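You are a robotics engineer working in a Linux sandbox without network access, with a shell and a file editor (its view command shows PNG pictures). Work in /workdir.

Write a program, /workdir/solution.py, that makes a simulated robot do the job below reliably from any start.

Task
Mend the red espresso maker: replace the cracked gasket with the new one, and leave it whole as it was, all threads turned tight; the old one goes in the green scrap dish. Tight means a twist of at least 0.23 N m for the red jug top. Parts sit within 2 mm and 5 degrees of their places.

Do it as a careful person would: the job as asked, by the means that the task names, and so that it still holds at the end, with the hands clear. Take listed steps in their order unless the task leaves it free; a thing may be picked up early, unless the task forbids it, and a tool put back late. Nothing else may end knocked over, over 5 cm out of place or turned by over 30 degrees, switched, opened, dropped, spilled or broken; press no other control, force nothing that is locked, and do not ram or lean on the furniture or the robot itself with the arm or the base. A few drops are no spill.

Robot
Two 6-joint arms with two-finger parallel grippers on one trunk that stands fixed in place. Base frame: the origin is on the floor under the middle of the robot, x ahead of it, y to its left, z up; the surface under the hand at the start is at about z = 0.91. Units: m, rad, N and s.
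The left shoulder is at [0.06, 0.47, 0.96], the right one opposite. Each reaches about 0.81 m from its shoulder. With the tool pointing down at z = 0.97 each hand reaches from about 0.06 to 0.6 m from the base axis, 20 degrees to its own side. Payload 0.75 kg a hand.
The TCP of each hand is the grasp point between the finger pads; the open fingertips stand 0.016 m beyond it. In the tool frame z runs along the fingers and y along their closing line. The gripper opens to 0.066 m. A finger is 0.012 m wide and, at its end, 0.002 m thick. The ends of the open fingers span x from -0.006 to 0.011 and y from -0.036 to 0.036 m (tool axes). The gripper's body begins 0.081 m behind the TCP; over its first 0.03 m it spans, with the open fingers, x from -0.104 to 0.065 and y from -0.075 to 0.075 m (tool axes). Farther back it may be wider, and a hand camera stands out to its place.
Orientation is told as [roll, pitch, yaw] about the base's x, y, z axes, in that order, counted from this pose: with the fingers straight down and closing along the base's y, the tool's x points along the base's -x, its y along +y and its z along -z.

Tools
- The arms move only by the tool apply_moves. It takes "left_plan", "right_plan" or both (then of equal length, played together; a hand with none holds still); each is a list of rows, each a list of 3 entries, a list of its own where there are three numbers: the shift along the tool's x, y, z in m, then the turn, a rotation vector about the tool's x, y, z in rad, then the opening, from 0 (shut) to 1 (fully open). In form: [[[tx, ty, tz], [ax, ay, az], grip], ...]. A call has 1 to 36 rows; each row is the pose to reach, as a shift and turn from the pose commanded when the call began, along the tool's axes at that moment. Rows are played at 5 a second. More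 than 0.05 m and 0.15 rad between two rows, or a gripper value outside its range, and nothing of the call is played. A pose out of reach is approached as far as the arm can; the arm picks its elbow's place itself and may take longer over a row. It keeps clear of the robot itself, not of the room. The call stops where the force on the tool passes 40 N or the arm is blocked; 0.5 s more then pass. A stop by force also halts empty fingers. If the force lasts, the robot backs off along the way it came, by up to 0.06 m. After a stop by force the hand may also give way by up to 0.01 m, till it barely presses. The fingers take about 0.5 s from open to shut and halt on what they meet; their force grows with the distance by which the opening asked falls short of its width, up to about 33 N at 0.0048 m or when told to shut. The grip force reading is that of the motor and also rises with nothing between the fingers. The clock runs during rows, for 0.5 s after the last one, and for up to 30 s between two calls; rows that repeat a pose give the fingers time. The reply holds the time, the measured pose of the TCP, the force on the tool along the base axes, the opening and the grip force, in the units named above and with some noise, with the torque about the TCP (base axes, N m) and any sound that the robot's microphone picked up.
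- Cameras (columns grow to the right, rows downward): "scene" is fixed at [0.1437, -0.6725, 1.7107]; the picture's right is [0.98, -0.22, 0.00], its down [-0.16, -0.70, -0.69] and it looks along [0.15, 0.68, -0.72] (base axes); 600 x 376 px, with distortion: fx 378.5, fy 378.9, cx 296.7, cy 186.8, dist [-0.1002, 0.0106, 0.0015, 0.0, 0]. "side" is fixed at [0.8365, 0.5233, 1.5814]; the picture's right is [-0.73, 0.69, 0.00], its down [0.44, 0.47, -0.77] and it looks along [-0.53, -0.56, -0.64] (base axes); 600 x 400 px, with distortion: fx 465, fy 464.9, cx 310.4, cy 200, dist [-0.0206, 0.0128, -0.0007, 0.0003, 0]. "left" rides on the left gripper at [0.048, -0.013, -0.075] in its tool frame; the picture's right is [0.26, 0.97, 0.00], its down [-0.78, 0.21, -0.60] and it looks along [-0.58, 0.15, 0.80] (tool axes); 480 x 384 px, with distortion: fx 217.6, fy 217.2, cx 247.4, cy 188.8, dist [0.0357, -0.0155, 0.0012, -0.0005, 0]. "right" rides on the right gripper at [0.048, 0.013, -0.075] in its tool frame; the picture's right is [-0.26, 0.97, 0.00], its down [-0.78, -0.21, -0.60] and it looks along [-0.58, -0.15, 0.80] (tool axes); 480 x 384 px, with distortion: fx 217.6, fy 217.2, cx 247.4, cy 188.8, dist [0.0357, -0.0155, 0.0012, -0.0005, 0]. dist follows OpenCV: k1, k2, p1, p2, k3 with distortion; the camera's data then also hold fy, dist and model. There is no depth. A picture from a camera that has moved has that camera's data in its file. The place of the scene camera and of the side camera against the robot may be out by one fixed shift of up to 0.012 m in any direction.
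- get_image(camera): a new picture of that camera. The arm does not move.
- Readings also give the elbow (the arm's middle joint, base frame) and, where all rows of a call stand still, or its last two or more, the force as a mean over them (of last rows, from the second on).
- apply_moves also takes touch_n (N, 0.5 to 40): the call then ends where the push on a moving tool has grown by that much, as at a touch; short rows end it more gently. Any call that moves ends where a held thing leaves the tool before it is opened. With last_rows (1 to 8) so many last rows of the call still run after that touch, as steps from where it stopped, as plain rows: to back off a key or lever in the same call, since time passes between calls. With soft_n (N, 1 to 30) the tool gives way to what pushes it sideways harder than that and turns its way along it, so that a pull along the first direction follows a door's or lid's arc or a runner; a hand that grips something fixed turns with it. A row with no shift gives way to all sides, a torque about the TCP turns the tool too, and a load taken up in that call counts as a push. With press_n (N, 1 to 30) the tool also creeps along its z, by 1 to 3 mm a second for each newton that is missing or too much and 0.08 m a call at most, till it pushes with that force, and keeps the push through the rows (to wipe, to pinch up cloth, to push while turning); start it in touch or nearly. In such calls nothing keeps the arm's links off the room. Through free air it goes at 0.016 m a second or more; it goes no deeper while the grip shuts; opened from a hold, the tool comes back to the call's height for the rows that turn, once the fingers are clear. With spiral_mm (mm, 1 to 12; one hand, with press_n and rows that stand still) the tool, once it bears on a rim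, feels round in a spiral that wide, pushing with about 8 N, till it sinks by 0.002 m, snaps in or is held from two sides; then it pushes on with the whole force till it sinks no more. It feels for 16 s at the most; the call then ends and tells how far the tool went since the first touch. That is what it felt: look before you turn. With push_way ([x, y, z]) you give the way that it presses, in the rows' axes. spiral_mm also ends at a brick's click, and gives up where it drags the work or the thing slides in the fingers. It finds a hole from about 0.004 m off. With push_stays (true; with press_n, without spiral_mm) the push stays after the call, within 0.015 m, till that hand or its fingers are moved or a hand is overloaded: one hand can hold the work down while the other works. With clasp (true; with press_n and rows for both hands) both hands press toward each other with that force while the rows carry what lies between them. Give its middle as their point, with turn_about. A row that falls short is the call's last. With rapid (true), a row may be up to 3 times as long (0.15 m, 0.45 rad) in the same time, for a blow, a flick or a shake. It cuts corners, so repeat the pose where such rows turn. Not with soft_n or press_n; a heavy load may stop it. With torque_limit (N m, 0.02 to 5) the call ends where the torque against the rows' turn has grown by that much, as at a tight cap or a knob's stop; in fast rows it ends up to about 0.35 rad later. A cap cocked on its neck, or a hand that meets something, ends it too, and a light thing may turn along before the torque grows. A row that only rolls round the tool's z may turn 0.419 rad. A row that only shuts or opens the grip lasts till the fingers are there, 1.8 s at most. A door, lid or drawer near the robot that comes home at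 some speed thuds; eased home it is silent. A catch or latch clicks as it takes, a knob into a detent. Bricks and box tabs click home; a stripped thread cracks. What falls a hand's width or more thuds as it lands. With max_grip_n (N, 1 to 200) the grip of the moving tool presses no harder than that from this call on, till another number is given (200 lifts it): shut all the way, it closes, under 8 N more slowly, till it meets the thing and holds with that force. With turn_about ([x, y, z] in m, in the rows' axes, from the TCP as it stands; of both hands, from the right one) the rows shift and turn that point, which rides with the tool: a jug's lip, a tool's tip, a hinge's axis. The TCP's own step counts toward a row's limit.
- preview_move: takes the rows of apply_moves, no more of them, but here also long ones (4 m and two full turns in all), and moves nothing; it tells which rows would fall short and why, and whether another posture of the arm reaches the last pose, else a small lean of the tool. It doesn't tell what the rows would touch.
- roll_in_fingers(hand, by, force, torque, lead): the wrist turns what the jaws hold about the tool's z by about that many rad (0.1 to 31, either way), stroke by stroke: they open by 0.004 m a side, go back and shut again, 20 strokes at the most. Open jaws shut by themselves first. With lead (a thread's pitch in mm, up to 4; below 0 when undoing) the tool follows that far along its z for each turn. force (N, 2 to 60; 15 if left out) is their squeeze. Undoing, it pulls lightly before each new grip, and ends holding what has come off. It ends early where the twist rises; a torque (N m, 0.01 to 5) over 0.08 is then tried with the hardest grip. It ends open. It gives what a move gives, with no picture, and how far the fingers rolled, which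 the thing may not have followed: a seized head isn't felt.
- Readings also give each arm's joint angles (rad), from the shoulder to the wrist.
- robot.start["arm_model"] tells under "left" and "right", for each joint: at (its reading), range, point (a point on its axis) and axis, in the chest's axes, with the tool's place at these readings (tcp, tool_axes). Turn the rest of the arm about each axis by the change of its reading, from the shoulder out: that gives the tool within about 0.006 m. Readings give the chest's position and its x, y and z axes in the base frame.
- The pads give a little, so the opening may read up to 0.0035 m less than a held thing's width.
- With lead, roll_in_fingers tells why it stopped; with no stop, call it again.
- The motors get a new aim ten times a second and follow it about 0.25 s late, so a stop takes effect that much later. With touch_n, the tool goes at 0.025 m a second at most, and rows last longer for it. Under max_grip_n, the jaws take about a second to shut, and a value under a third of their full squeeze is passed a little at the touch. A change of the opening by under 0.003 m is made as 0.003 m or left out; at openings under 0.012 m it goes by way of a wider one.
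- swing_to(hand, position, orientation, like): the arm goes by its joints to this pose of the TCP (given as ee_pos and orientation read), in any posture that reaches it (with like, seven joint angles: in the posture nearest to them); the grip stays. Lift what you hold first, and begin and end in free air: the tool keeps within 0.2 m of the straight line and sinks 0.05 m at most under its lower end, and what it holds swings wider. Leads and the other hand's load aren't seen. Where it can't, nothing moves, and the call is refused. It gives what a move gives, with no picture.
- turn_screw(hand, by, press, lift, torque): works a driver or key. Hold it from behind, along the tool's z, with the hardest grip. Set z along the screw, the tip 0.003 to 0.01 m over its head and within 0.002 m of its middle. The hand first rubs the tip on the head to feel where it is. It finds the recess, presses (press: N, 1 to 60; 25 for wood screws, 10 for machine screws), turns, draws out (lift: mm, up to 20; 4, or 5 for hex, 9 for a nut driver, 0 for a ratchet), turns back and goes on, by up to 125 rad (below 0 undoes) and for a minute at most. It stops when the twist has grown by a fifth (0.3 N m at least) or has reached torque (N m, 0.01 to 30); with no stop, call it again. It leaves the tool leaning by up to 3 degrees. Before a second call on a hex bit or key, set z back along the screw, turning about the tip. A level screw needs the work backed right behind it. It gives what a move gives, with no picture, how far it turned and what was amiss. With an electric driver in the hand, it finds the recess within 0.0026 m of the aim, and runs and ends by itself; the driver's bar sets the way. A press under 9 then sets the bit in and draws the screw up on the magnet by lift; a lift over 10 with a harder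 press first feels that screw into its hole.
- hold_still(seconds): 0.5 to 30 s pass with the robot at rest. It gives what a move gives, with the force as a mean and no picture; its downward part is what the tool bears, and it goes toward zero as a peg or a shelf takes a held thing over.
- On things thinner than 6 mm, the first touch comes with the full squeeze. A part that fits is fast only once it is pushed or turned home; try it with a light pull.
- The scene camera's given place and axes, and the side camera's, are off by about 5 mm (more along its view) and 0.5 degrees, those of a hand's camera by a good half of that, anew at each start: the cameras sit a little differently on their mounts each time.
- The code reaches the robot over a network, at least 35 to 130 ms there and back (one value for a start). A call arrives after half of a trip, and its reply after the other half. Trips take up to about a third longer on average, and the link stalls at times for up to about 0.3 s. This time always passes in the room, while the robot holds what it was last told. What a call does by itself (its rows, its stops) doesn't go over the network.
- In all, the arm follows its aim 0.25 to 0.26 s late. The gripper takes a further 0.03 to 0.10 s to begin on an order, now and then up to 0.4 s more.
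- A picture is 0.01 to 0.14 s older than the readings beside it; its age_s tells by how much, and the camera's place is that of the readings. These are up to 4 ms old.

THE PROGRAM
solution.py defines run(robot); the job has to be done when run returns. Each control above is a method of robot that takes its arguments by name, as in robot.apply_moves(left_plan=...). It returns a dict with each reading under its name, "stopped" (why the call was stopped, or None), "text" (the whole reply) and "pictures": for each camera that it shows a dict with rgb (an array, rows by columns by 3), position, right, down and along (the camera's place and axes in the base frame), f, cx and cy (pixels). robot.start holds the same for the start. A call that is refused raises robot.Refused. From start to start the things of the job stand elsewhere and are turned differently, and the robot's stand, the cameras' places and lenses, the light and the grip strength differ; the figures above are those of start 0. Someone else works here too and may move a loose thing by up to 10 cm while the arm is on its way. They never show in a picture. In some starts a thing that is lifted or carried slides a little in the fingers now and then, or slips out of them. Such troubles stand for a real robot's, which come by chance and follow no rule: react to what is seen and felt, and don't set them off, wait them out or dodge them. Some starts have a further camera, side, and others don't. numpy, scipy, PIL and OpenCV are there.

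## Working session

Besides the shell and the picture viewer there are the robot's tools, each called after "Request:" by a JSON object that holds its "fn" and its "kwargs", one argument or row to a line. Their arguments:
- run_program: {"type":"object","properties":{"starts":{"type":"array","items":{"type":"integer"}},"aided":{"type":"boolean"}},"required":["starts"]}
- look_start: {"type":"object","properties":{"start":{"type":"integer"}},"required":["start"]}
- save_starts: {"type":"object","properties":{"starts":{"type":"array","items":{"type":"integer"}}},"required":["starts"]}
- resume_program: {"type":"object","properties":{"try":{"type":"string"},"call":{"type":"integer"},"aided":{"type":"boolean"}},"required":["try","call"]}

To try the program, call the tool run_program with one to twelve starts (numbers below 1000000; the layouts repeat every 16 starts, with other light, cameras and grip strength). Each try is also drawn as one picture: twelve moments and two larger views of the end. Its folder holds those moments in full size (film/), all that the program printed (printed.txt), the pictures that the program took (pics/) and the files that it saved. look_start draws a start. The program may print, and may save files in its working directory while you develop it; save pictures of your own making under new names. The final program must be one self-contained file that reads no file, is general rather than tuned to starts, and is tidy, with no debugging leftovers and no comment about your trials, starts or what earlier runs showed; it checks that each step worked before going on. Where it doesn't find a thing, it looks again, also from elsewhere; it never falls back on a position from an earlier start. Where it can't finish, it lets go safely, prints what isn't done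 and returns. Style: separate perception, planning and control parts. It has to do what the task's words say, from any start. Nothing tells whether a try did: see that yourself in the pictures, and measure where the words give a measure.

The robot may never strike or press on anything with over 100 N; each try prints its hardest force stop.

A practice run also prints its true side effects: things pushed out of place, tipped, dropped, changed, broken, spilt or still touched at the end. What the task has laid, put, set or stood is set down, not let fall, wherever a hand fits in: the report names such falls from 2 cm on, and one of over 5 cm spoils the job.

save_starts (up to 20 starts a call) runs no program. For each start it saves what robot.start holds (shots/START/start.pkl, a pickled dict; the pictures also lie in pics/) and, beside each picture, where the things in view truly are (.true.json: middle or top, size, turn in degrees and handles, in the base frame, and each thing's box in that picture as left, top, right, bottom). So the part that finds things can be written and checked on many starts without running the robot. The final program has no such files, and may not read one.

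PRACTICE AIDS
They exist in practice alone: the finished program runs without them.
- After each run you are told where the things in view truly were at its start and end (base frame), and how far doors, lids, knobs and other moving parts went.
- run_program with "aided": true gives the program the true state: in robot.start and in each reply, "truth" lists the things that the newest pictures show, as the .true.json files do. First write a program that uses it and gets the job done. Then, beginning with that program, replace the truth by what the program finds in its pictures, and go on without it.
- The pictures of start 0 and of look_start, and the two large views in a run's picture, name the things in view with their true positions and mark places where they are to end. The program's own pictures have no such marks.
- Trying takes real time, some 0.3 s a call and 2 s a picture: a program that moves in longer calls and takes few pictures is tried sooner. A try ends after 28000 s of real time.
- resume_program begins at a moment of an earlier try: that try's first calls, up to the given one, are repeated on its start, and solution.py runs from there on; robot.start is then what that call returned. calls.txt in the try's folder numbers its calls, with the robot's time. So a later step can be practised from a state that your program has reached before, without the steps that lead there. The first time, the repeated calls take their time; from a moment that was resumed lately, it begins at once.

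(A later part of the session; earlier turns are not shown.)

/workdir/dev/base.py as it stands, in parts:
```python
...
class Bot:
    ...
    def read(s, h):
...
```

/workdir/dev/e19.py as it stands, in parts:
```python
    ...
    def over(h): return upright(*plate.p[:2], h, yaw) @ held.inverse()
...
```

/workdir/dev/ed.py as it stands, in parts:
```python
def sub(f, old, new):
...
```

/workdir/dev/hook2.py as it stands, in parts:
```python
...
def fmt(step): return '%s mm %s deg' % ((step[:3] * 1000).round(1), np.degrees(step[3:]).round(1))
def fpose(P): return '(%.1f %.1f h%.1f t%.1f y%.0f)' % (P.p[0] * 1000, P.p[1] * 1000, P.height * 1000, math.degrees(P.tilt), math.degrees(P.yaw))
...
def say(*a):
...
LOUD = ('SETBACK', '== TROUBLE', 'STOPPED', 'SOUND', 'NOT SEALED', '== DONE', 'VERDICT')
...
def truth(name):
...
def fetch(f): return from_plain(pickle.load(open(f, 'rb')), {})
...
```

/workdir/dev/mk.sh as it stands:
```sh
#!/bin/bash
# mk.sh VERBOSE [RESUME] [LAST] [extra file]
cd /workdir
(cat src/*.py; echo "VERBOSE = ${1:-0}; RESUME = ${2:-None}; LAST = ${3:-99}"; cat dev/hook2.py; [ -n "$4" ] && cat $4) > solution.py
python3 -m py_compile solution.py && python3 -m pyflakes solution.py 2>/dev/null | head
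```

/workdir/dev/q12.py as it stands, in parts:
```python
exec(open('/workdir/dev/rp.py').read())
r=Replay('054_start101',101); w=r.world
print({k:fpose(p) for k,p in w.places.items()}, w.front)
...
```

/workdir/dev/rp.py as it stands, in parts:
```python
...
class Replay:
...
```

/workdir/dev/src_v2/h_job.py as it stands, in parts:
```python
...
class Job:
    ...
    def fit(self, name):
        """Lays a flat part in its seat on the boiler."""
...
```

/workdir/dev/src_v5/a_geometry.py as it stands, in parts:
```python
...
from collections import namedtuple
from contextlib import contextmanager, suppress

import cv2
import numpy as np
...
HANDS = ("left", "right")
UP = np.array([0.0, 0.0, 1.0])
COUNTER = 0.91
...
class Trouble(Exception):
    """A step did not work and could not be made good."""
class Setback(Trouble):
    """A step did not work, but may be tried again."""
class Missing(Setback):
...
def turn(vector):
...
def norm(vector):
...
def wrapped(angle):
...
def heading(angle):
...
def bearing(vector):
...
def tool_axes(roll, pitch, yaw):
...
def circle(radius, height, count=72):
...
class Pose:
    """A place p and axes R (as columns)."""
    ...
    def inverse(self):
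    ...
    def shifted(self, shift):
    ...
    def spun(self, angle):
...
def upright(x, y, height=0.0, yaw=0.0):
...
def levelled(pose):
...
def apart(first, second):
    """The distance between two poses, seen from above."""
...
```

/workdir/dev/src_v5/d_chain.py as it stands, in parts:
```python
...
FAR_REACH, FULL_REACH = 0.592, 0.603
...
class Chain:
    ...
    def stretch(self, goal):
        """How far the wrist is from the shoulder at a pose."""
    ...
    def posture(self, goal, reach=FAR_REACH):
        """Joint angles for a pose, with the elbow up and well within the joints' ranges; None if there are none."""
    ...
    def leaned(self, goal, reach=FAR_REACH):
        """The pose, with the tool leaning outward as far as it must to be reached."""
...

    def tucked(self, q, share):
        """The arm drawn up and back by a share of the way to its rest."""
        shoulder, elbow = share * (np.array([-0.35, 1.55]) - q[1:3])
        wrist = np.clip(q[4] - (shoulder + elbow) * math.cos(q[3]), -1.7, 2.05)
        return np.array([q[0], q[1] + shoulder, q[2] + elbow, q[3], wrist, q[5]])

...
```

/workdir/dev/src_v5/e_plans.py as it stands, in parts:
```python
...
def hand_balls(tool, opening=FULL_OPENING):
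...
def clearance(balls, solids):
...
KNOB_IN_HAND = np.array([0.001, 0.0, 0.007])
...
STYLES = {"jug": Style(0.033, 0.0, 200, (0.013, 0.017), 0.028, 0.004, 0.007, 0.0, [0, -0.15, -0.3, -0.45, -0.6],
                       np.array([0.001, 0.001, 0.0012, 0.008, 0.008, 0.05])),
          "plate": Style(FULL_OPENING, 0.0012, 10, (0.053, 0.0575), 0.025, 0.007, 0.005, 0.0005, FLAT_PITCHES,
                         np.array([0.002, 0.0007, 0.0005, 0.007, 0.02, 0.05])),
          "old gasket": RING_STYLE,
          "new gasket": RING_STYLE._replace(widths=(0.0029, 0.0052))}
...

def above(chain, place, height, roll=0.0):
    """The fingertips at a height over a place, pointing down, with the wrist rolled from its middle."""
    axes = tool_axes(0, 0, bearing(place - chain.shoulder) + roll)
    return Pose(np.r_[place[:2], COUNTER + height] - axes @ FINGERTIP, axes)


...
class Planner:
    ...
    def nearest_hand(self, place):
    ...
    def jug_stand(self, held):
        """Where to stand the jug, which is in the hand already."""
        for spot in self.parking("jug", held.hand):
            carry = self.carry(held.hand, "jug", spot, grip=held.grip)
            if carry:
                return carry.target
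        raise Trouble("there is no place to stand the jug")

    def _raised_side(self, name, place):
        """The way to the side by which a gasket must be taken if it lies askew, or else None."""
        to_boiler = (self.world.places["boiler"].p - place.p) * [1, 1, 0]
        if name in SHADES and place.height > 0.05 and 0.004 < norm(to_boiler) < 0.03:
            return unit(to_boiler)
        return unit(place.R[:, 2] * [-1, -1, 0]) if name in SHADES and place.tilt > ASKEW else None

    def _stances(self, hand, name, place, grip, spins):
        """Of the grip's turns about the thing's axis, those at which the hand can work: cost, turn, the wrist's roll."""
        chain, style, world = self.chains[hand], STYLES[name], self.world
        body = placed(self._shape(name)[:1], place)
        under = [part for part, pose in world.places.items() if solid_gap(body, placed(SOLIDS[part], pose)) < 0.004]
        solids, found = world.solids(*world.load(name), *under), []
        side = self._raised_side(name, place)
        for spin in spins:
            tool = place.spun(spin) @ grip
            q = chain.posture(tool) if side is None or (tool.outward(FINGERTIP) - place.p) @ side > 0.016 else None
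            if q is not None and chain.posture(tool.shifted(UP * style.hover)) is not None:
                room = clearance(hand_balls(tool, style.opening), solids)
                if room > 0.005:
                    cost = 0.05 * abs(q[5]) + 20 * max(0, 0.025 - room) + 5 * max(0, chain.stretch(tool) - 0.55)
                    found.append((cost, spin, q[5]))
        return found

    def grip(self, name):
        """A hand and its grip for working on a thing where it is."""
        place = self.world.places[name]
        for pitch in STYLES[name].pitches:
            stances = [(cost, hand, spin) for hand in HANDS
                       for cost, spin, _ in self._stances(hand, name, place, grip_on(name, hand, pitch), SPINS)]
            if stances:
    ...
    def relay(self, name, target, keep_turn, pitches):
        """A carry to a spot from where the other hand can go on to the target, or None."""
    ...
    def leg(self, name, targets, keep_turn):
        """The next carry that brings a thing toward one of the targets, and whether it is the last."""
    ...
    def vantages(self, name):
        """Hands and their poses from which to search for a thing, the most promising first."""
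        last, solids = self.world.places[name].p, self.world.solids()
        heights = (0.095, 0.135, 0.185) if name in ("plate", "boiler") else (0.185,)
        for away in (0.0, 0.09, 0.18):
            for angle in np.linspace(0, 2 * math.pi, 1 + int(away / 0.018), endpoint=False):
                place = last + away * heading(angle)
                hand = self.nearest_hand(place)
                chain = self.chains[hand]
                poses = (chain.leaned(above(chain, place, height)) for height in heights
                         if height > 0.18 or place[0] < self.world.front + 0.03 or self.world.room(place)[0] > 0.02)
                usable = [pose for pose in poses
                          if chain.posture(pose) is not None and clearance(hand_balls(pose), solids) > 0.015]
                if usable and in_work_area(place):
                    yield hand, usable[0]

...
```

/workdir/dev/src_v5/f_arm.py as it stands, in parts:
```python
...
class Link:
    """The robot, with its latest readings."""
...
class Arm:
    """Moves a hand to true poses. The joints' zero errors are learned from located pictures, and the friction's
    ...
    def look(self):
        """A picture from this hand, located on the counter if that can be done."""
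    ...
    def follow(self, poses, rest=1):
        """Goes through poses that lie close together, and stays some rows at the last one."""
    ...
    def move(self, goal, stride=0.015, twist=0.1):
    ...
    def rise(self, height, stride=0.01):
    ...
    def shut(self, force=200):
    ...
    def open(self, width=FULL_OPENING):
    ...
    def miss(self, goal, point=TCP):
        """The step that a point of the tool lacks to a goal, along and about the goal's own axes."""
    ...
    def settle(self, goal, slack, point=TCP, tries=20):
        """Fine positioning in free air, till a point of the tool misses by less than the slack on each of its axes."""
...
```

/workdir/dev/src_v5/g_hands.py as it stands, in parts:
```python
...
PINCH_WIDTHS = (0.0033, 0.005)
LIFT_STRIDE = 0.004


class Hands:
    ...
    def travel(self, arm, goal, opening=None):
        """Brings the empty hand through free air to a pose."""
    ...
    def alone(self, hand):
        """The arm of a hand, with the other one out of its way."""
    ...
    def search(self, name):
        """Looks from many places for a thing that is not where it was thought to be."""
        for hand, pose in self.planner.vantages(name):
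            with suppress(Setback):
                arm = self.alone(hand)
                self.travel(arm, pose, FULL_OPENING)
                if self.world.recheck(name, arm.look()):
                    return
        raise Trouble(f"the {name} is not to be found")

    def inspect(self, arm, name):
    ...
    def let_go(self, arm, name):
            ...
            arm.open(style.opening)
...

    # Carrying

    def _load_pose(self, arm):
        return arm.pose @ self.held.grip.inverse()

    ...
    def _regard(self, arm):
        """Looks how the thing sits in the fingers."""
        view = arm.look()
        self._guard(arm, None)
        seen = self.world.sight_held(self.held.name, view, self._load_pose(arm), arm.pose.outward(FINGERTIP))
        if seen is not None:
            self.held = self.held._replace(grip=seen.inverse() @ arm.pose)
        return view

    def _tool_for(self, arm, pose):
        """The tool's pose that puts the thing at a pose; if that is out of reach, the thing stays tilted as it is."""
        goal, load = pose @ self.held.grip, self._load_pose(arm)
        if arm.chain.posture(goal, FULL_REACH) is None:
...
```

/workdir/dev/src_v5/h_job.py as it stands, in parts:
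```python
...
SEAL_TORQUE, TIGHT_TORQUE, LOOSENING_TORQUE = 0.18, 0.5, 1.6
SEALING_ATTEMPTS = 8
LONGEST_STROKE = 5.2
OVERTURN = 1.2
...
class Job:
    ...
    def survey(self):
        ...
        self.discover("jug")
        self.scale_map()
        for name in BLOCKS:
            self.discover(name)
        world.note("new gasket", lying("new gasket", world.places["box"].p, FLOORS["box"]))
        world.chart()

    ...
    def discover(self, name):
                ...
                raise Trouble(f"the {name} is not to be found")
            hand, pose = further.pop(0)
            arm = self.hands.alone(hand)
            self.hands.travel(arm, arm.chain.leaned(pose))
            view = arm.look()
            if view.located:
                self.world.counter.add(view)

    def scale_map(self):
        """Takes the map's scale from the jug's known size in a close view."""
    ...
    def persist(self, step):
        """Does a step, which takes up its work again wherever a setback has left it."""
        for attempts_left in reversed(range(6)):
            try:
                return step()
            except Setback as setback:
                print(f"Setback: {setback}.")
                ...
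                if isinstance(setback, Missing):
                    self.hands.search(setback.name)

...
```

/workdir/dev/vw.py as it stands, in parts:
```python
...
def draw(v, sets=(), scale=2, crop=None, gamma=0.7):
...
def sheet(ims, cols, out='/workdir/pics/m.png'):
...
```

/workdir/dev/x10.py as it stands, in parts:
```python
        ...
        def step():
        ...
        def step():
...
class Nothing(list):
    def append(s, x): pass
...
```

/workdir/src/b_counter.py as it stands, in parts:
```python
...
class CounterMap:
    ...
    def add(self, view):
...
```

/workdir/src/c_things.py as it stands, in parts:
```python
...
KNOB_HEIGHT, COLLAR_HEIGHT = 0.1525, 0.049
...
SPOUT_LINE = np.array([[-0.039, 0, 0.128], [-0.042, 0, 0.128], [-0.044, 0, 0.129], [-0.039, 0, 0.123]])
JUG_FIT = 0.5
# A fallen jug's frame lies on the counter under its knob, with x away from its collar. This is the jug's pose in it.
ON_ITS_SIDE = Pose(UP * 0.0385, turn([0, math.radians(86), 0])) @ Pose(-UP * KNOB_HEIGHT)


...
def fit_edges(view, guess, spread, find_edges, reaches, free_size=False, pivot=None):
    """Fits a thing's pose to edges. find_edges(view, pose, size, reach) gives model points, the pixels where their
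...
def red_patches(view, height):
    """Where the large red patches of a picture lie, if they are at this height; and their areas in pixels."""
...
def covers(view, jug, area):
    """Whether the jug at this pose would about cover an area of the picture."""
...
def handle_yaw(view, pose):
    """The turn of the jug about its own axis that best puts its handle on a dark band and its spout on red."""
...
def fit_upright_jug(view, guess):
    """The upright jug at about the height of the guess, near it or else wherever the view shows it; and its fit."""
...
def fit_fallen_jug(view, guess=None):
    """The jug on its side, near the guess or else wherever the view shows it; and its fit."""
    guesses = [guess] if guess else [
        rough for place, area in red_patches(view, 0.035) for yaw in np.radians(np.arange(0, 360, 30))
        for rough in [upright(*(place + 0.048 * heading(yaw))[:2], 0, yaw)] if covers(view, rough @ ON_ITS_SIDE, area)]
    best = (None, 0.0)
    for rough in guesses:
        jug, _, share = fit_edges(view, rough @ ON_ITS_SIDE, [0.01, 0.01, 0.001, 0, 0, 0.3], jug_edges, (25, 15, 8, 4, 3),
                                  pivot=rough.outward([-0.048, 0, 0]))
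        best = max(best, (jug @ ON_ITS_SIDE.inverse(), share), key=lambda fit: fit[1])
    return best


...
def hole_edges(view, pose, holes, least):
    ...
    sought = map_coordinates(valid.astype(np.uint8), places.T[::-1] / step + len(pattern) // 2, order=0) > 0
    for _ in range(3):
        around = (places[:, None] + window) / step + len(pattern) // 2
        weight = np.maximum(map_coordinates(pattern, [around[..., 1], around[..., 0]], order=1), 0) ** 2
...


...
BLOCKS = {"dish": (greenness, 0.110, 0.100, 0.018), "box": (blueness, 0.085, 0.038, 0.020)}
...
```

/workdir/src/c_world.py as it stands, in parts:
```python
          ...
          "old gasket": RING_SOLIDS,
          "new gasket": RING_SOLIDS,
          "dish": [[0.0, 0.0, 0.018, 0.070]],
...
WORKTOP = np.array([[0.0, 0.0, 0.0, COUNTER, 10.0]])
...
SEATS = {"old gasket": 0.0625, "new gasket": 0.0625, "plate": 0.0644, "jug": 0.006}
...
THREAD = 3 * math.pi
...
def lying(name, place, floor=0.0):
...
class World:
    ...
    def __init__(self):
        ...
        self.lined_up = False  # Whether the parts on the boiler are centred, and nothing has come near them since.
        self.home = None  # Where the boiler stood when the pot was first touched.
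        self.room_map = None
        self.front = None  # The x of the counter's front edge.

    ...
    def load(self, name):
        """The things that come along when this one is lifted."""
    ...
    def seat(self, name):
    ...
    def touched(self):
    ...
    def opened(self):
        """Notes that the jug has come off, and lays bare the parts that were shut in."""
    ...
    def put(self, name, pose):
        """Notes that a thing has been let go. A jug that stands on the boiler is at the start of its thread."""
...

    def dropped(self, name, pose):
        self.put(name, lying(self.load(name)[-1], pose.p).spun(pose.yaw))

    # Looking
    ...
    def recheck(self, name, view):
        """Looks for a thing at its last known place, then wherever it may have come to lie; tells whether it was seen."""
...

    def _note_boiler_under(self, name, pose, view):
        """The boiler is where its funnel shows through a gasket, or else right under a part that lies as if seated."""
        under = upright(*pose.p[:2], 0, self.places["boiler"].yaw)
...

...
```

View /workdir/pics/m.png

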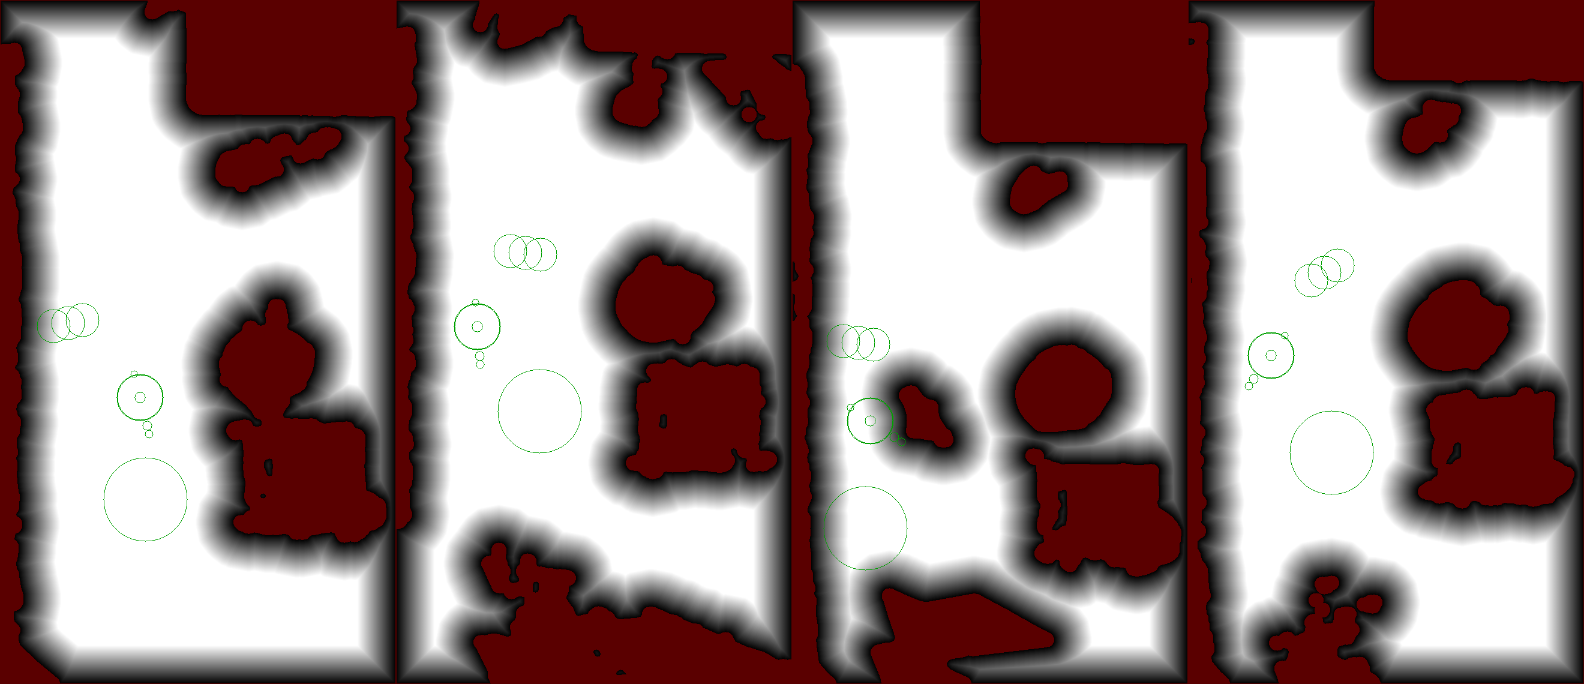

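```bash
cd /workdir; python3 - <<'EOF'
import json,glob
f=sorted(glob.glob('shots/102/pics/*scene*.true.json'))[0]
for t in json.load(open(f)):
    print(t if not isinstance(t,dict) else {k:t[k] for k in t if k in('name','centre','middle','top','size')})
EOF
cat > /tmp/q.py <<'EOF'
exec(open('/workdir/dev/rp.py').read())
r=fetch('/tmp/r102.pk') if 0 else Replay('054_start102',102)
w=r.world
ims=[draw(v,[(circle(0.03,0,40)+[0.435,0.195,0.91],(0,255,0))],1) for v in w.counter.views]
sheet(ims,4)
EOF
python3 /tmp/q.py
```

```text
time_s
things
size 0.9982866895547271 0.9181818181818182
```

View /workdir/pics/m.png

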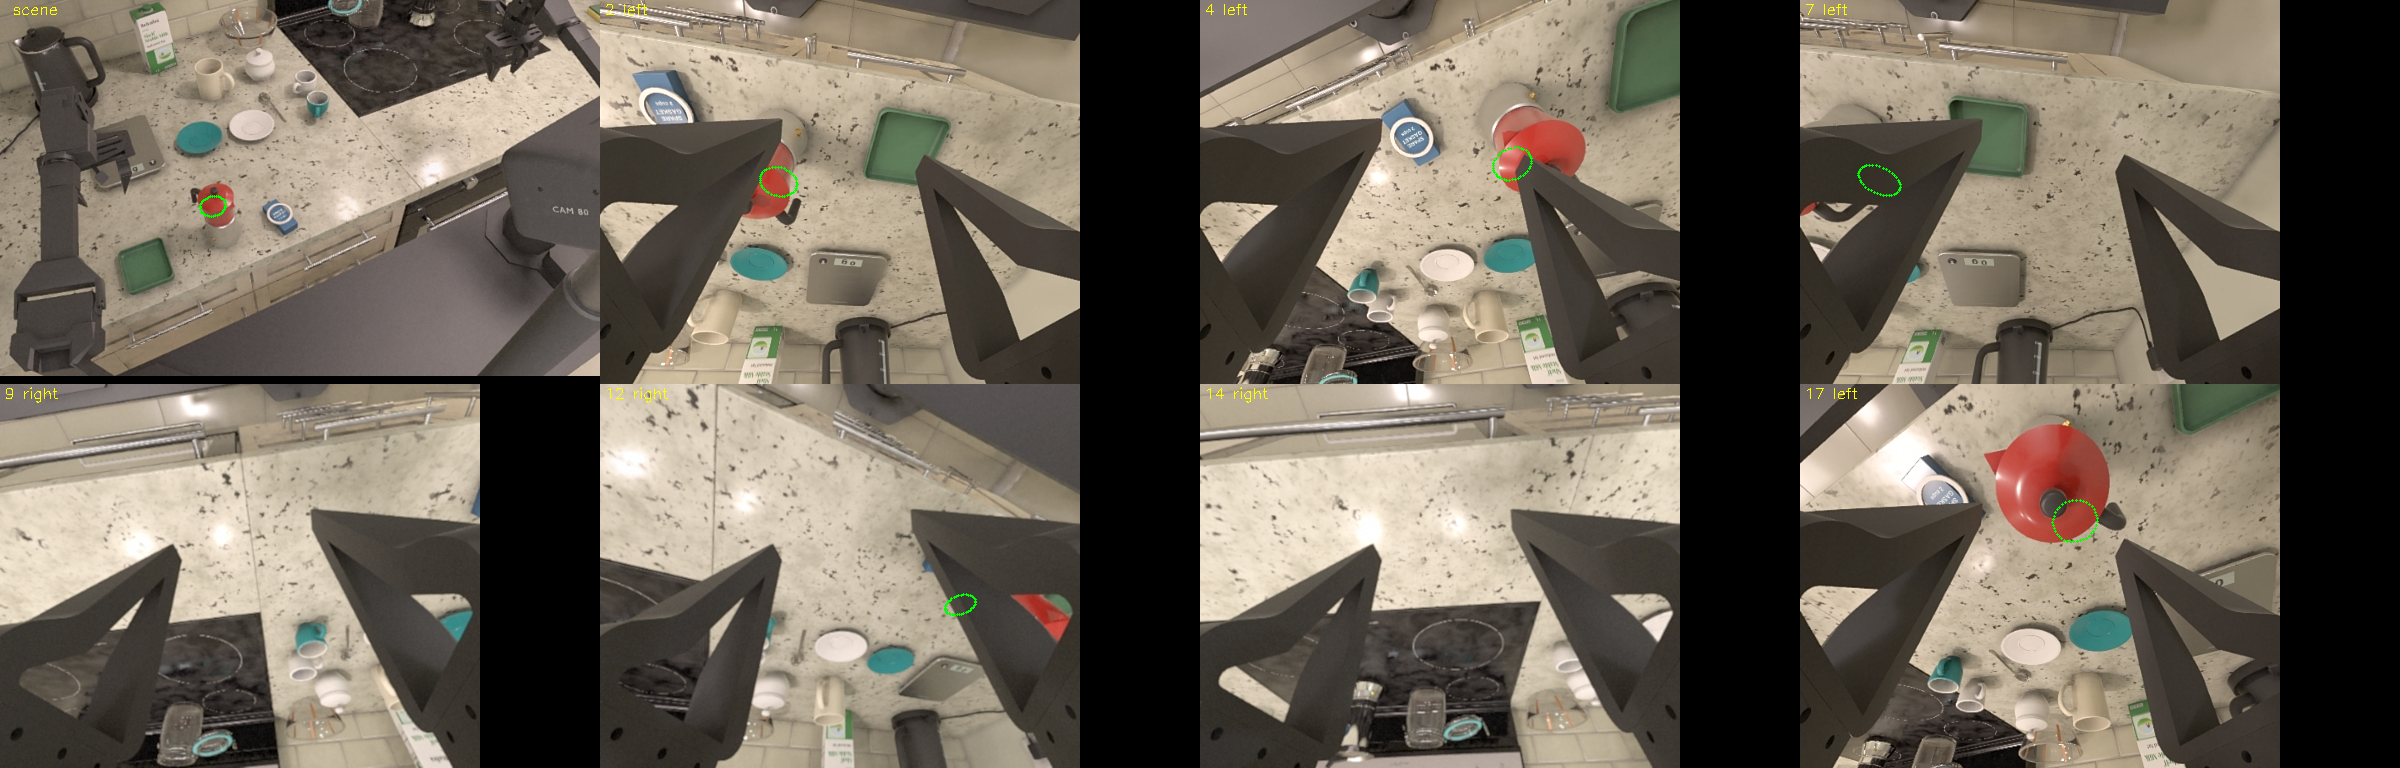

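```bash
cd /workdir; cat > /tmp/e2.py <<'EOF'
exec(open('/workdir/dev/ed.py').read())
# perception
sub('c_things.py', '''JUG_FIT = 0.5
# A fallen jug's frame lies on the counter under its knob, with x away from its collar. This is the jug's pose in it.
ON_ITS_SIDE = Pose(UP * 0.0385, turn([0, math.radians(86), 0])) @ Pose(-UP * KNOB_HEIGHT)
''', '''JUG_FIT, FALLEN_FIT = 0.5, 0.65
# A fallen jug's frame lies on the counter under its knob, with x away from its collar. In it: the jug's tilt, its pose,
# and the place under its middle.
FALLEN_TILT = math.radians(86)
ON_ITS_SIDE = Pose(UP * 0.0385, turn([0, FALLEN_TILT, 0])) @ Pose(-UP * KNOB_HEIGHT)
FALLEN_MIDDLE = np.array([-0.048, 0.0, 0.0])
''')
sub('c_things.py', '''    guesses = [guess] if guess else [
        rough for place, area in red_patches(view, 0.035) for yaw in np.radians(np.arange(0, 360, 30))
        for rough in [upright(*(place + 0.048 * heading(yaw))[:2], 0, yaw)] if covers(view, rough @ ON_ITS_SIDE, area)]
    best = (None, 0.0)
    for rough in guesses:
        jug, _, share = fit_edges(view, rough @ ON_ITS_SIDE, [0.01, 0.01, 0.001, 0, 0, 0.3], jug_edges, (25, 15, 8, 4, 3),
                                  pivot=rough.outward([-0.048, 0, 0]))
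        best = max(best, (jug @ ON_ITS_SIDE.inverse(), share), key=lambda fit: fit[1])
    return best
''', '''    def anywhere():
        for place, area in red_patches(view, 0.035):
            for yaw in np.radians(np.arange(0, 360, 30)):
                rough = upright(place[0], place[1], 0, yaw) @ Pose(-FALLEN_MIDDLE)
                if covers(view, rough @ ON_ITS_SIDE, area):
                    yield rough

    best = (None, 0.0)
    for rough in [guess] if guess else anywhere():
        spread, reaches = ([0.003, 0.003, 0.001, 0, 0, 0.03], (12, 8, 4, 3)) if guess else (
            [0.01, 0.01, 0.001, 0, 0, 0.3], (25, 15, 8, 4, 3))
        jug, _, share = fit_edges(view, rough @ ON_ITS_SIDE, spread, jug_edges, reaches, pivot=rough.outward(FALLEN_MIDDLE))
        best = max(best, (jug @ ON_ITS_SIDE.inverse(), share), key=lambda fit: fit[1])
    return best
''')
sub('c_world.py', '''        self.home = None  # Where the boiler stood when the pot was first touched.
''', '''        self.home = None  # Where the boiler stood when the pot was first touched.
        self.fallen = None  # How the jug lies if it has fallen over; its place is then where it is to stand.
''')
sub('c_world.py', '''    def dropped(self, name, pose):
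''', '''    def dropped(self, name, pose):
        self.lined_up = False
''')
sub('c_world.py', '''    def _note_boiler_under(self, name, pose, view):
''', '''    def refind_jug(self, view):
        """Looks for the jug, which may have come off the boiler or fallen over; tells whether it was seen."""
        last = self.places["jug"]
        loose = self.twist is None or self.twist > THREAD - 1
        heights = [SEATS["jug"], -COLLAR_HEIGHT] if loose else [last.height]
        fits = (fit_upright_jug(view, upright(*last.p[:2], height, last.yaw)) for height in heights)
        jug, share = max(fits, key=lambda fit: fit[1])
        fallen, fallen_share = fit_fallen_jug(view)
        say("refind", jug, share, fallen, fallen_share)
        if fallen_share > max(share, FALLEN_FIT):
            jug = upright(*fallen.outward(FALLEN_MIDDLE)[:2], heights[-1], last.yaw)
        elif share > JUG_FIT:
            jug, fallen = handle_yaw(view, jug), None
        else:
            return False
        on_boiler = jug.height > -COLLAR_HEIGHT / 2
        if on_boiler and self.twist is None and apart(jug, self.places["boiler"]) > 0.015:
            return False
        if self.twist is not None and not on_boiler:
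            self.opened()
        self.fallen = fallen
        self.put("jug", jug)
        return True

    def recheck_fallen(self, view):
        """Corrects the fallen jug's pose from a close view; tells whether it lay there."""
        fallen, share = fit_fallen_jug(view, self.fallen)
        say("fallen", fallen, share)
        if share > JUG_FIT:
            self.fallen = fallen
        return share > JUG_FIT

    def _note_boiler_under(self, name, pose, view):
''')
sub('d_chain.py', '''    def tucked(self, q, share):
''', '''    def drawn_in(self, goal, least=0.0):
        """The pose, shifted toward the shoulder as far as it must to be reached."""
        outward = heading(bearing(goal.p - self.shoulder))
        for back in np.arange(least, 0.2, 0.01):
            pose = goal.shifted(-back * outward)
            if self.stretch(pose) < FAR_REACH:
                break
        return pose

    def tucked(self, q, share):
''')
sub('e_plans.py', '''def above(chain, place, height, roll=0.0):
''', '''# The edge on which the jug or the whole pot is tipped up: its radius, and how far it is below the knob.
FEET = {"jug": (0.031, KNOB_HEIGHT - COLLAR_HEIGHT), "boiler": (0.0385, KNOB_HEIGHT)}


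class Lever(namedtuple("Lever", "lean swing flipped foot")):
    """A grip on a fallen jug's knob, with the tool leaning toward the jug. The tool swings up with the jug and draws its
    foot to the middle; for the rest of the way the foot is pressed down, and the knob turns between the fingers."""

    def poses(self, fallen):
        radius, length = self.foot
        tilts = np.linspace(FALLEN_TILT, 0, 21)
        arc = [turn([0, tilt, 0]) @ [-radius, 0, length] for tilt in tilts]
        poses = []
        for tilt, knob in zip(tilts, arc):
            share = min(1.0, (FALLEN_TILT - tilt) / self.swing)
            edge = [(share - 1) * arc[0][0] + share * (FALLEN_MIDDLE[0] + radius), 0, -0.003 * share ** 4]
            axes = tool_axes(0, self.lean - share * self.swing, 0) @ turn(UP * math.pi * self.flipped)
            poses.append(fallen @ Pose(edge + knob - axes @ KNOB_IN_HAND, axes))
        return poses

    def hover(self, fallen, back):
        return self.poses(fallen)[0] @ Pose(-UP * back)


def above(chain, place, height, roll=0.0):
''')
sub('e_plans.py', '''        solids, found = world.solids(*world.load(name), *under), []
''', '''        solids, found = world.solids(*world.load(name), *under), []
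        beside = world.solids(*world.load(name)) if place.height < 0.0055 else solids
''')
sub('e_plans.py', '''                room = clearance(hand_balls(tool, style.opening), solids)
                if room > 0.005:
                    cost = 0.05 * abs(q[5]) + 20 * max(0, 0.025 - room) + 5 * max(0, chain.stretch(tool) - 0.55)
                    found.append((cost, spin, q[5]))
''', '''                balls = hand_balls(tool, style.opening)
                if clearance(balls, solids) > 0.005:
                    cramped = max(0, 0.025 - clearance(balls, beside))
                    found.append((0.05 * abs(q[5]) + 20 * cramped + 5 * max(0, chain.stretch(tool) - 0.55), spin, q[5]))
''')
sub('e_plans.py', '''            if carry:
                return carry, False
        raise Trouble(f"no hand can bring the {name} to its place")
''', '''            if carry:
                return carry, False
        carry = keep_turn and (self.part_turn(name, targets[0]) or self.relay(name, targets[0], False, 6))
        if carry:
            return carry, False
        raise Trouble(f"no hand can bring the {name} to its place")

    def part_turn(self, name, target):
        """A carry that turns a thing where it stands, as far toward a target's turn as a hand can; or None."""
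        place = levelled(self.world.places[name])
        lacking = wrapped(target.yaw - place.yaw)
        angles = [share * lacking for share in (1, 0.7, 0.5, 0.3) if abs(share * lacking) > 0.2]
        return next(filter(None, (self.carry(hand, name, place.spun(angle), True) for angle in angles for hand in HANDS)), None)

    def lever(self):
        """A hand and its way of standing up the fallen jug, with as wide a swing as it can make."""
        world = self.world
        load, options = world.load("jug"), []
        solids = np.vstack([world.solids(*load), WORKTOP])
        for swing in FALLEN_TILT * np.array([1, 0.85, 0.7, 0.55, 0.4, 0.25]):
            for hand, lean, flipped in product(HANDS, np.arange(0.0, 1.1, 0.15), (False, True)):
                lever, chain = Lever(lean, swing, flipped, FEET[load[-1]]), self.chains[hand]
                poses = [lever.hover(world.fallen, 0.04)] + lever.poses(world.fallen)
                postures = [chain.posture(pose) for pose in poses]
                if all(q is not None for q in postures) and np.abs(np.diff(postures, axis=0)).max() < 0.4:
                    balls = np.vstack([hand_balls(pose, STYLES["jug"].opening) for pose in poses])
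                    low = balls[(balls[:, 2] - balls[:, 3] < COUNTER + 0.045) & (balls[:, 0] > world.front + 0.04)]
                    room = min(clearance(balls, solids), (world.room(low) - low[:, 3] + 0.02).min(initial=1.0))
                    if room > 0.003:
                        options.append((abs(lean - 0.7) + 20 * max(0, 0.02 - room), hand, lever))
            if options:
                return min(options)[1:]
        raise Trouble("no hand can stand the fallen jug up")
''')
sub('a_geometry.py', "from contextlib import contextmanager, suppress\n", "from contextlib import contextmanager, suppress\nfrom itertools import product\n")
sub('e_plans.py', '''                poses = (chain.leaned(above(chain, place, height)) for height in heights
                         if height > 0.18 or place[0] < self.world.front + 0.03 or self.world.room(place)[0] > 0.02)
                usable = [pose for pose in poses
                          if chain.posture(pose) is not None and clearance(hand_balls(pose), solids) > 0.015]
''', '''                poses = (chain.drawn_in(above(chain, place, height), 0.03 * (name == "jug")) for height in heights)
                usable = [pose for pose in poses
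                          if chain.posture(pose) is not None and clearance(hand_balls(pose), solids) > 0.015
                          and (pose.height > 0.18 or pose.p[0] < self.world.front + 0.03 or self.world.room(pose.p)[0] > 0.02)]
''')
sub('g_hands.py', '''                if self.world.recheck(name, arm.look()):
                    return
        raise Trouble(f"the {name} is not to be found")
''', '''                view = arm.look()
                if self.world.refind_jug(view) if name == "jug" else self.world.recheck(name, view):
                    return
        raise Trouble(f"the {name} is not to be found")

    def refind(self, name):
        """Searches for a thing. Whether the jug stands or lies is told by a second look, from right over it."""
        for _ in range(2 if name == "jug" else 1):
            self.search(name)
''')
sub('g_hands.py', '''    # Carrying

''', '''    def stand_up_jug(self):
        """Stands the jug up by its knob, if it has fallen over."""
        world, style = self.world, STYLES["jug"]
        if world.fallen is None:
            return
        hand, lever = self.planner.lever()
        say("lever", hand, lever)
        arm = self.alone(hand)
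        self.travel(arm, lever.hover(world.fallen, 0.04), style.opening)
        try:
            for back in (0.018, 0.0):
                if not world.recheck_fallen(arm.look()):
                    raise Missing("jug")
                arm.move(lever.hover(world.fallen, back), 0.006)
                arm.settle(lever.hover(world.fallen, back), LEVER_SLACK)
            if style.widths[0] - 0.002 < arm.shut(LEVER_FORCE) < style.widths[1] + 0.002:
                say("lever grip", arm.opening)
                arm.follow(lever.poses(world.fallen), 3)
        finally:
            say("lever end", arm.opening)
            self.let_go(arm, "jug")
        self.refind("jug")
        if world.fallen:
            raise Setback("the jug still lies on its side")

    # Carrying

''')
sub('g_hands.py', "LIFT_STRIDE = 0.004\n", "LEVER_SLACK, LEVER_FORCE = np.array([0.001, 0.002, 0.0015, 0.03, 0.03, 0.05]), 12\nLIFT_STRIDE = 0.004\n")
sub('g_hands.py', "        for _ in range(3):\n            carry, last_leg", "        for _ in range(5):\n            carry, last_leg")
sub('h_job.py', '''        for attempts_left in reversed(range(6)):
            try:
                return step()
''', '''        for attempts_left in reversed(range(STEP_ATTEMPTS)):
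            try:
                self.hands.stand_up_jug()
                return step()
''')
sub('h_job.py', "self.hands.search(setback.name)", "self.hands.refind(setback.name)")
sub('h_job.py', "SEALING_ATTEMPTS = 8\n", "STEP_ATTEMPTS, SEALING_ATTEMPTS = 10, 8\n")
sub('h_job.py', '''        self.scale_map()
        for name in BLOCKS:
''', '''        self.scale_map()
        self.look_behind_pot()
        for name in BLOCKS:
''')
sub('h_job.py', '''            hand, pose = further.pop(0)
            arm = self.hands.alone(hand)
            self.hands.travel(arm, arm.chain.leaned(pose))
            view = arm.look()
            if view.located:
                self.world.counter.add(view)
''', '''            self.map_from(*further.pop(0))

    def map_from(self, hand, pose):
        arm = self.hands.alone(hand)
        self.hands.travel(arm, arm.chain.leaned(pose))
        view = arm.look()
        if view.located:
            self.world.counter.add(view)

    def look_behind_pot(self):
        place = self.world.places["jug"].p + [0.07, 0, 0]
        arm = self.arms[self.planner.nearest_hand(place)]
        self.map_from(arm.hand, arm.chain.drawn_in(above(arm.chain, place, 0.185)))
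''')
EOF
python3 /tmp/e2.py; cat dev/lib.py; cat > dev/q15.py <<'EOF'
exec(open('/workdir/dev/rp.py').read())
import time, collections
r=Replay('054_start101',101); w=r.world; P=r.planner
rng=np.random.default_rng(0)
# legs for restoring the pot
def legs(a,b):
    w.twist=0.0; w.places['boiler']=a; w.places['jug']=a; out=[]
    for k in range(5):
        try: c,last=P.leg('jug',[b],True)
        except Trouble: return out+['X']
        out.append(c.hand[0]); w.put('jug',c.target)
        if last: return out
    return out+['more']
t=time.time(); print(legs(upright(.289,-.073,0,math.radians(101)),upright(.356,.046,0,math.radians(-94))),time.time()-t)
keep=dict(w.places); del w.places['dish'], w.places['box'], w.places['new gasket']
for k in range(25):
    a=upright(rng.uniform(.3,.42),rng.uniform(-.15,.15),0,rng.uniform(-3,3)); b=upright(rng.uniform(.33,.46),rng.uniform(-.1,.15),0,rng.uniform(-3,3))
    t=time.time(); print(fpose(a),fpose(b),legs(a,b),'%.0fs'%(time.time()-t))
EOF
cat > dev/q16.py <<'EOF'
exec(open('/workdir/dev/rp.py').read())
import time, collections
r=Replay('054_start101',101); w=r.world; P=r.planner
rng=np.random.default_rng(0)
w.opened(); cnt=collections.Counter(); w.places['boiler']=upright(.335,.09); w.places.update({n:w.seat(n) for n in w.shut_in}); w.places['dish']=upright(.46,-.05)
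for k in range(60):
    mid=upright(rng.uniform(.32,.50),rng.uniform(0.02,.38),0,rng.uniform(-3.14,3.14))
    f=mid@Pose(-FALLEN_MIDDLE)
    if min(apart(f,w.places['boiler'])-.05,apart(mid,w.places['boiler'])-.08,apart(mid,w.places['dish'])-.1)<0: continue
    w.fallen=f; w.places['jug']=lying('jug',mid.p); t=time.time()
    try: h,l=P.lever(); res='%s lean %.2f swing %.0f %s'%(h,l.lean,math.degrees(l.swing),l.flipped); cnt[round(math.degrees(l.swing))]+=1
    except Trouble: res='X'; cnt['X']+=1
    print(fpose(f),res,'%.1fs'%(time.time()-t))
print(cnt)
EOF
(timeout 560 python3 dev/q15.py > /tmp/q15.txt 2>&1 &) ; timeout 500 python3 dev/q16.py; cat /tmp/q15.txt
```

```text
import glob
VERBOSE=0; RESUME=None; LAST=99
for f in sorted(glob.glob('/workdir/src/*.py')) + ['/workdir/dev/hook2.py']:
    exec(compile(open(f).read(), f, 'exec'))
size 0.9984574307555514 0.9263157894736842
(388.3 104.8 h0.0 t0.0 y-165) X 0.4s
(282.0 337.8 h0.0 t0.0 y149) left lean 0.45 swing 60 True 0.2s
(475.4 295.6 h0.0 t0.0 y16) left lean 0.45 swing 86 False 0.1s
(440.3 312.8 h0.0 t0.0 y-179) left lean 0.75 swing 60 False 0.2s
(398.0 343.1 h0.0 t0.0 y15) left lean 0.60 swing 86 False 0.1s
(326.7 163.6 h0.0 t0.0 y-170) X 0.4s
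(371.3 299.7 h0.0 t0.0 y53) left lean 0.75 swing 86 False 0.1s
(382.8 159.0 h0.0 t0.0 y179) X 0.4s
(524.7 305.7 h0.0 t0.0 y54) left lean 0.75 swing 86 False 0.1s
(412.2 124.0 h0.0 t0.0 y-131) left lean 0.30 swing 86 True 0.1s
(467.6 164.5 h0.0 t0.0 y-68) left lean 0.15 swing 73 False 0.1s
(363.5 359.6 h0.0 t0.0 y156) left lean 0.75 swing 73 True 0.1s
(405.4 182.6 h0.0 t0.0 y-64) left lean 0.30 swing 73 False 0.1s
(464.3 111.4 h0.0 t0.0 y-39) left lean 0.00 swing 47 False 0.2s
(514.6 135.3 h0.0 t0.0 y44) X 0.3s
(324.1 366.5 h0.0 t0.0 y103) left lean 0.75 swing 86 False 0.1s
(318.3 318.2 h0.0 t0.0 y-159) left lean 0.75 swing 86 False 0.1s
(417.9 87.6 h0.0 t0.0 y-161) X 0.3s
(447.1 169.9 h0.0 t0.0 y62) left lean 0.75 swing 86 False 0.1s
(387.7 323.2 h0.0 t0.0 y-49) left lean 0.60 swing 86 False 0.1s
(296.0 267.7 h0.0 t0.0 y154) left lean 0.75 swing 73 True 0.1s
(447.3 363.6 h0.0 t0.0 y-0) left lean 0.45 swing 86 False 0.1s
(348.6 244.8 h0.0 t0.0 y178) left lean 1.05 swing 86 True 0.1s
(488.5 233.6 h0.0 t0.0 y93) left lean 1.05 swing 60 True 0.2s
(398.9 257.4 h0.0 t0.0 y103) left lean 1.05 swing 86 True 0.1s
(406.3 331.0 h0.0 t0.0 y76) left lean 0.75 swing 86 False 0.1s
(494.1 109.0 h0.0 t0.0 y82) left lean 0.90 swing 22 False 0.3s
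(439.1 364.0 h0.0 t0.0 y-175) left lean 0.90 swing 73 False 0.1s
(429.2 386.0 h0.0 t0.0 y165) left lean 0.75 swing 60 True 0.2s
(309.8 400.8 h0.0 t0.0 y140) left lean 0.60 swing 73 False 0.1s
(462.8 145.1 h0.0 t0.0 y-96) left lean 0.15 swing 86 False 0.1s
(469.2 304.7 h0.0 t0.0 y-84) left lean 0.75 swing 86 False 0.1s
(373.5 199.6 h0.0 t0.0 y155) left lean 0.75 swing 60 False 0.2s
(363.4 315.1 h0.0 t0.0 y41) left lean 0.75 swing 86 False 0.1s
(277.4 274.0 h0.0 t0.0 y-174) left lean 0.75 swing 86 False 0.1s
(413.1 225.3 h0.0 t0.0 y154) left lean 0.75 swing 47 True 0.2s
(288.1 303.3 h0.0 t0.0 y-156) left lean 0.75 swing 86 False 0.1s
(335.1 185.1 h0.0 t0.0 y168) left lean 1.05 swing 86 True 0.1s
(418.7 65.3 h0.0 t0.0 y-93) left lean 0.00 swing 73 True 0.1s
(445.9 67.4 h0.0 t0.0 y-135) X 0.3s
(417.2 247.0 h0.0 t0.0 y19) left lean 0.60 swing 86 False 0.1s
(477.3 175.2 h0.0 t0.0 y-76) left lean 0.15 swing 73 False 0.1s
(428.0 348.8 h0.0 t0.0 y46) left lean 0.75 swing 86 False 0.1s
(538.0 168.6 h0.0 t0.0 y19) X 0.3s
(397.6 287.3 h0.0 t0.0 y-128) left lean 0.75 swing 86 True 0.1s
(346.9 334.7 h0.0 t0.0 y-164) left lean 0.90 swing 86 False 0.1s
(445.1 211.7 h0.0 t0.0 y119) left lean 0.90 swing 60 False 0.2s
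(451.6 164.5 h0.0 t0.0 y73) left lean 0.90 swing 60 False 0.2s
(458.2 101.7 h0.0 t0.0 y131) left lean 0.90 swing 34 True 0.3s
(400.3 418.9 h0.0 t0.0 y99) left lean 0.60 swing 86 False 0.1s
(505.5 164.0 h0.0 t0.0 y-56) left lean 0.00 swing 60 False 0.2s
(479.4 89.9 h0.0 t0.0 y-114) X 0.3s
(502.1 354.2 h0.0 t0.0 y60) left lean 0.75 swing 86 False 0.1s
(493.1 401.3 h0.0 t0.0 y89) left lean 0.75 swing 86 False 0.1s
Counter({86: 26, 'X': 8, 60: 8, 73: 8, 47: 2, 22: 1, 34: 1})
size 0.9984574307555514 0.9263157894736842
['r', 'r', 'l'] 1.6069982051849365
Traceback (most recent call last):
  File "/workdir/dev/q15.py", line 18, in <module>
    t=time.time(); print(fpose(a),fpose(b),legs(a,b),'%.0fs'%(time.time()-t))
                                           ~~~~^^^^^
  File "/workdir/dev/q15.py", line 9, in legs
    try: c,last=P.leg('jug',[b],True)
                ~~~~~^^^^^^^^^^^^^^^^
  File "/workdir/src/e_plans.py", line 318, in leg
    carry = self.relay(name, targets[0], keep_turn, pitches) if targets else None
            ~~~~~~~~~~^^^^^^^^^^^^^^^^^^^^^^^^^^^^^^^^^^^^^^
  File "/workdir/src/e_plans.py", line 303, in relay
    for spot in self.spots(name, 2 * far + 10 * (far > 0.66))[:25]:
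                ~~~~~~~~~~^^^^^^^^^^^^^^^^^^^^^^^^^^^^^^^^^^^
  File "/workdir/src/e_plans.py", line 225, in spots
    gaps = self._gaps(SOLIDS[name][0][3], *load)
  File "/workdir/src/e_plans.py", line 220, in _gaps
    return np.minimum(aside.min(1), self.world.room(SPOTS) + 0.005) - radius
                      ~~~~~~~~~^^^
ValueError: zero-size array to reduction operation minimum which has no identity
```

```bash
cd /workdir; sed -i "s/keep=dict(w.places); del .*/w.places.update({'dish':upright(.46,.35),'box':upright(.4,-.3)}); del w.places['new gasket']/" dev/q15.py; timeout 500 python3 dev/q15.py
cat > dev/x13.py <<'EOF'
def topple(self):
    world, hands = self.world, self.hands
    rng = np.random.default_rng(int(abs(world.places['jug'].p[0]) * 1e6))
    for k in range(3):
        jug = world.places['jug']; arm = hands.alone(self.planner.nearest_hand(jug.p)); solids = world.solids('jug')
        for angle in rng.uniform(-math.pi, math.pi, 200):
            d = heading(angle); pts = np.array([jug.p + d * s for s in (0.05, 0.09, 0.13)]); pts[:, 2] = COUNTER + 0.03
            poses = [arm.chain.leaned(above(arm.chain, jug.p + d * s, 0.097 + (0.006 if 0.0 < s else 0) - max(0, s - 0.035) * 0.4)) for s in np.arange(-0.035, 0.066, 0.01)]
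            if world.room(pts).min() > 0.05 and clearance(np.c_[pts, [0.05] * 3], solids) > 0 and all(arm.chain.posture(p) is not None for p in poses) \
                    and min(clearance(hand_balls(p, 0), solids) for p in poses) > 0.01 and norm((pts[-1] - arm.chain.shoulder)[:2]) > 0.27: break
        else: say('VERDICT no direction'); return
        hands.travel(arm, poses[0].shifted(UP * 0.04), 0.0); arm.move(poses[0]); arm.follow(poses); arm.rise(0.04); arm.open()
        arm.look(); say('VERDICT toppled', math.degrees(angle), truth('jug'))
        hands.refind('jug'); say('VERDICT found', world.fallen, truth('jug'))
        self.persist(lambda: None); say('VERDICT stood', world.places['jug'], truth('jug'))
_steps = Job.steps
Job.steps = lambda self: _steps(self)[:2] + [('topple', lambda: topple(self))]
_follow = Arm.follow
def _f(self, poses, rest=1):
    r = _follow(self, poses, rest)
    if rest == 3: self.look(); say('VERDICT lever', fmt(self.miss(poses[-1])), self.opening, truth('jug'))
    return r
Arm.follow = _f
_call = Link.call
def _capped(self, name, **k):
    if self.readings['clock'] > 900: raise RuntimeError('clock cap')
    return _call(self, name, **k)
Link.call = _capped
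LOUD += ('lever',)
EOF
dev/mk.sh 0 None 99 dev/x13.py
```

```text
size 0.9984574307555514 0.9263157894736842
['r', 'r', 'l'] 1.6509230136871338
(376.4 -69.1 h0.0 t0.0 y-158) (332.1 103.3 h0.0 t0.0 y142) ['r', 'l'] 0s
(372.8 68.8 h0.0 t0.0 y15) (451.6 104.0 h0.0 t0.0 y-171) ['l', 'l'] 0s
(402.9 -139.9 h0.0 t0.0 y79) (352.8 115.8 h0.0 t0.0 y14) ['r', 'l'] 0s
(336.0 -23.2 h0.0 t0.0 y-162) (346.2 67.7 h0.0 t0.0 y51) ['r', 'l'] 1s
(373.8 -34.9 h0.0 t0.0 y171) (457.5 71.4 h0.0 t0.0 y52) ['r', 'r', 'l'] 1s
(382.6 -33.3 h0.0 t0.0 y-125) (423.8 31.3 h0.0 t0.0 y-65) ['r', 'l'] 0s
(358.3 116.8 h0.0 t0.0 y149) (376.5 42.9 h0.0 t0.0 y-61) ['l'] 0s
(371.3 -48.6 h0.0 t0.0 y-37) (445.7 -43.2 h0.0 t0.0 y42) ['r'] 0s
(310.1 99.8 h0.0 t0.0 y99) (361.1 119.1 h0.0 t0.0 y-152) ['l'] 0s
(340.3 -104.9 h0.0 t0.0 y-17) (433.5 -42.3 h0.0 t0.0 y-154) ['r'] 0s
(348.5 -90.4 h0.0 t0.0 y-141) (405.4 -25.3 h0.0 t0.0 y59) ['r', 'r'] 1s
(323.9 132.6 h0.0 t0.0 y-46) (343.7 57.3 h0.0 t0.0 y147) ['l'] 0s
(352.8 136.4 h0.0 t0.0 y-0) (385.3 55.1 h0.0 t0.0 y170) ['l'] 0s
(413.9 -12.0 h0.0 t0.0 y89) (394.7 32.3 h0.0 t0.0 y98) ['r', 'l'] 0s
(349.8 70.3 h0.0 t0.0 y73) (451.2 -71.3 h0.0 t0.0 y79) ['l', 'r'] 0s
(411.3 140.4 h0.0 t0.0 y-167) (442.3 145.3 h0.0 t0.0 y157) ['l'] 0s
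(317.9 141.8 h0.0 t0.0 y134) (436.9 20.0 h0.0 t0.0 y-92) ['l'] 0s
(396.2 127.1 h0.0 t0.0 y-80) (400.1 10.7 h0.0 t0.0 y148) ['l'] 0s
(304.9 69.6 h0.0 t0.0 y39) (333.7 79.8 h0.0 t0.0 y-166) ['l'] 0s
(391.0 3.8 h0.0 t0.0 y148) (338.6 110.3 h0.0 t0.0 y-149) ['l'] 0s
(341.3 -20.9 h0.0 t0.0 y160) (403.1 -35.3 h0.0 t0.0 y-89) ['r'] 0s
(406.6 -82.2 h0.0 t0.0 y-129) (367.5 46.5 h0.0 t0.0 y19) ['r', 'l'] 1s
(397.2 18.1 h0.0 t0.0 y-73) (383.7 104.5 h0.0 t0.0 y43) ['l'] 0s
(415.1 -39.2 h0.0 t0.0 y18) (407.2 112.1 h0.0 t0.0 y-122) ['r', 'r', 'l'] 1s
(348.8 123.0 h0.0 t0.0 y-157) (437.0 3.8 h0.0 t0.0 y113) ['l'] 0s
```

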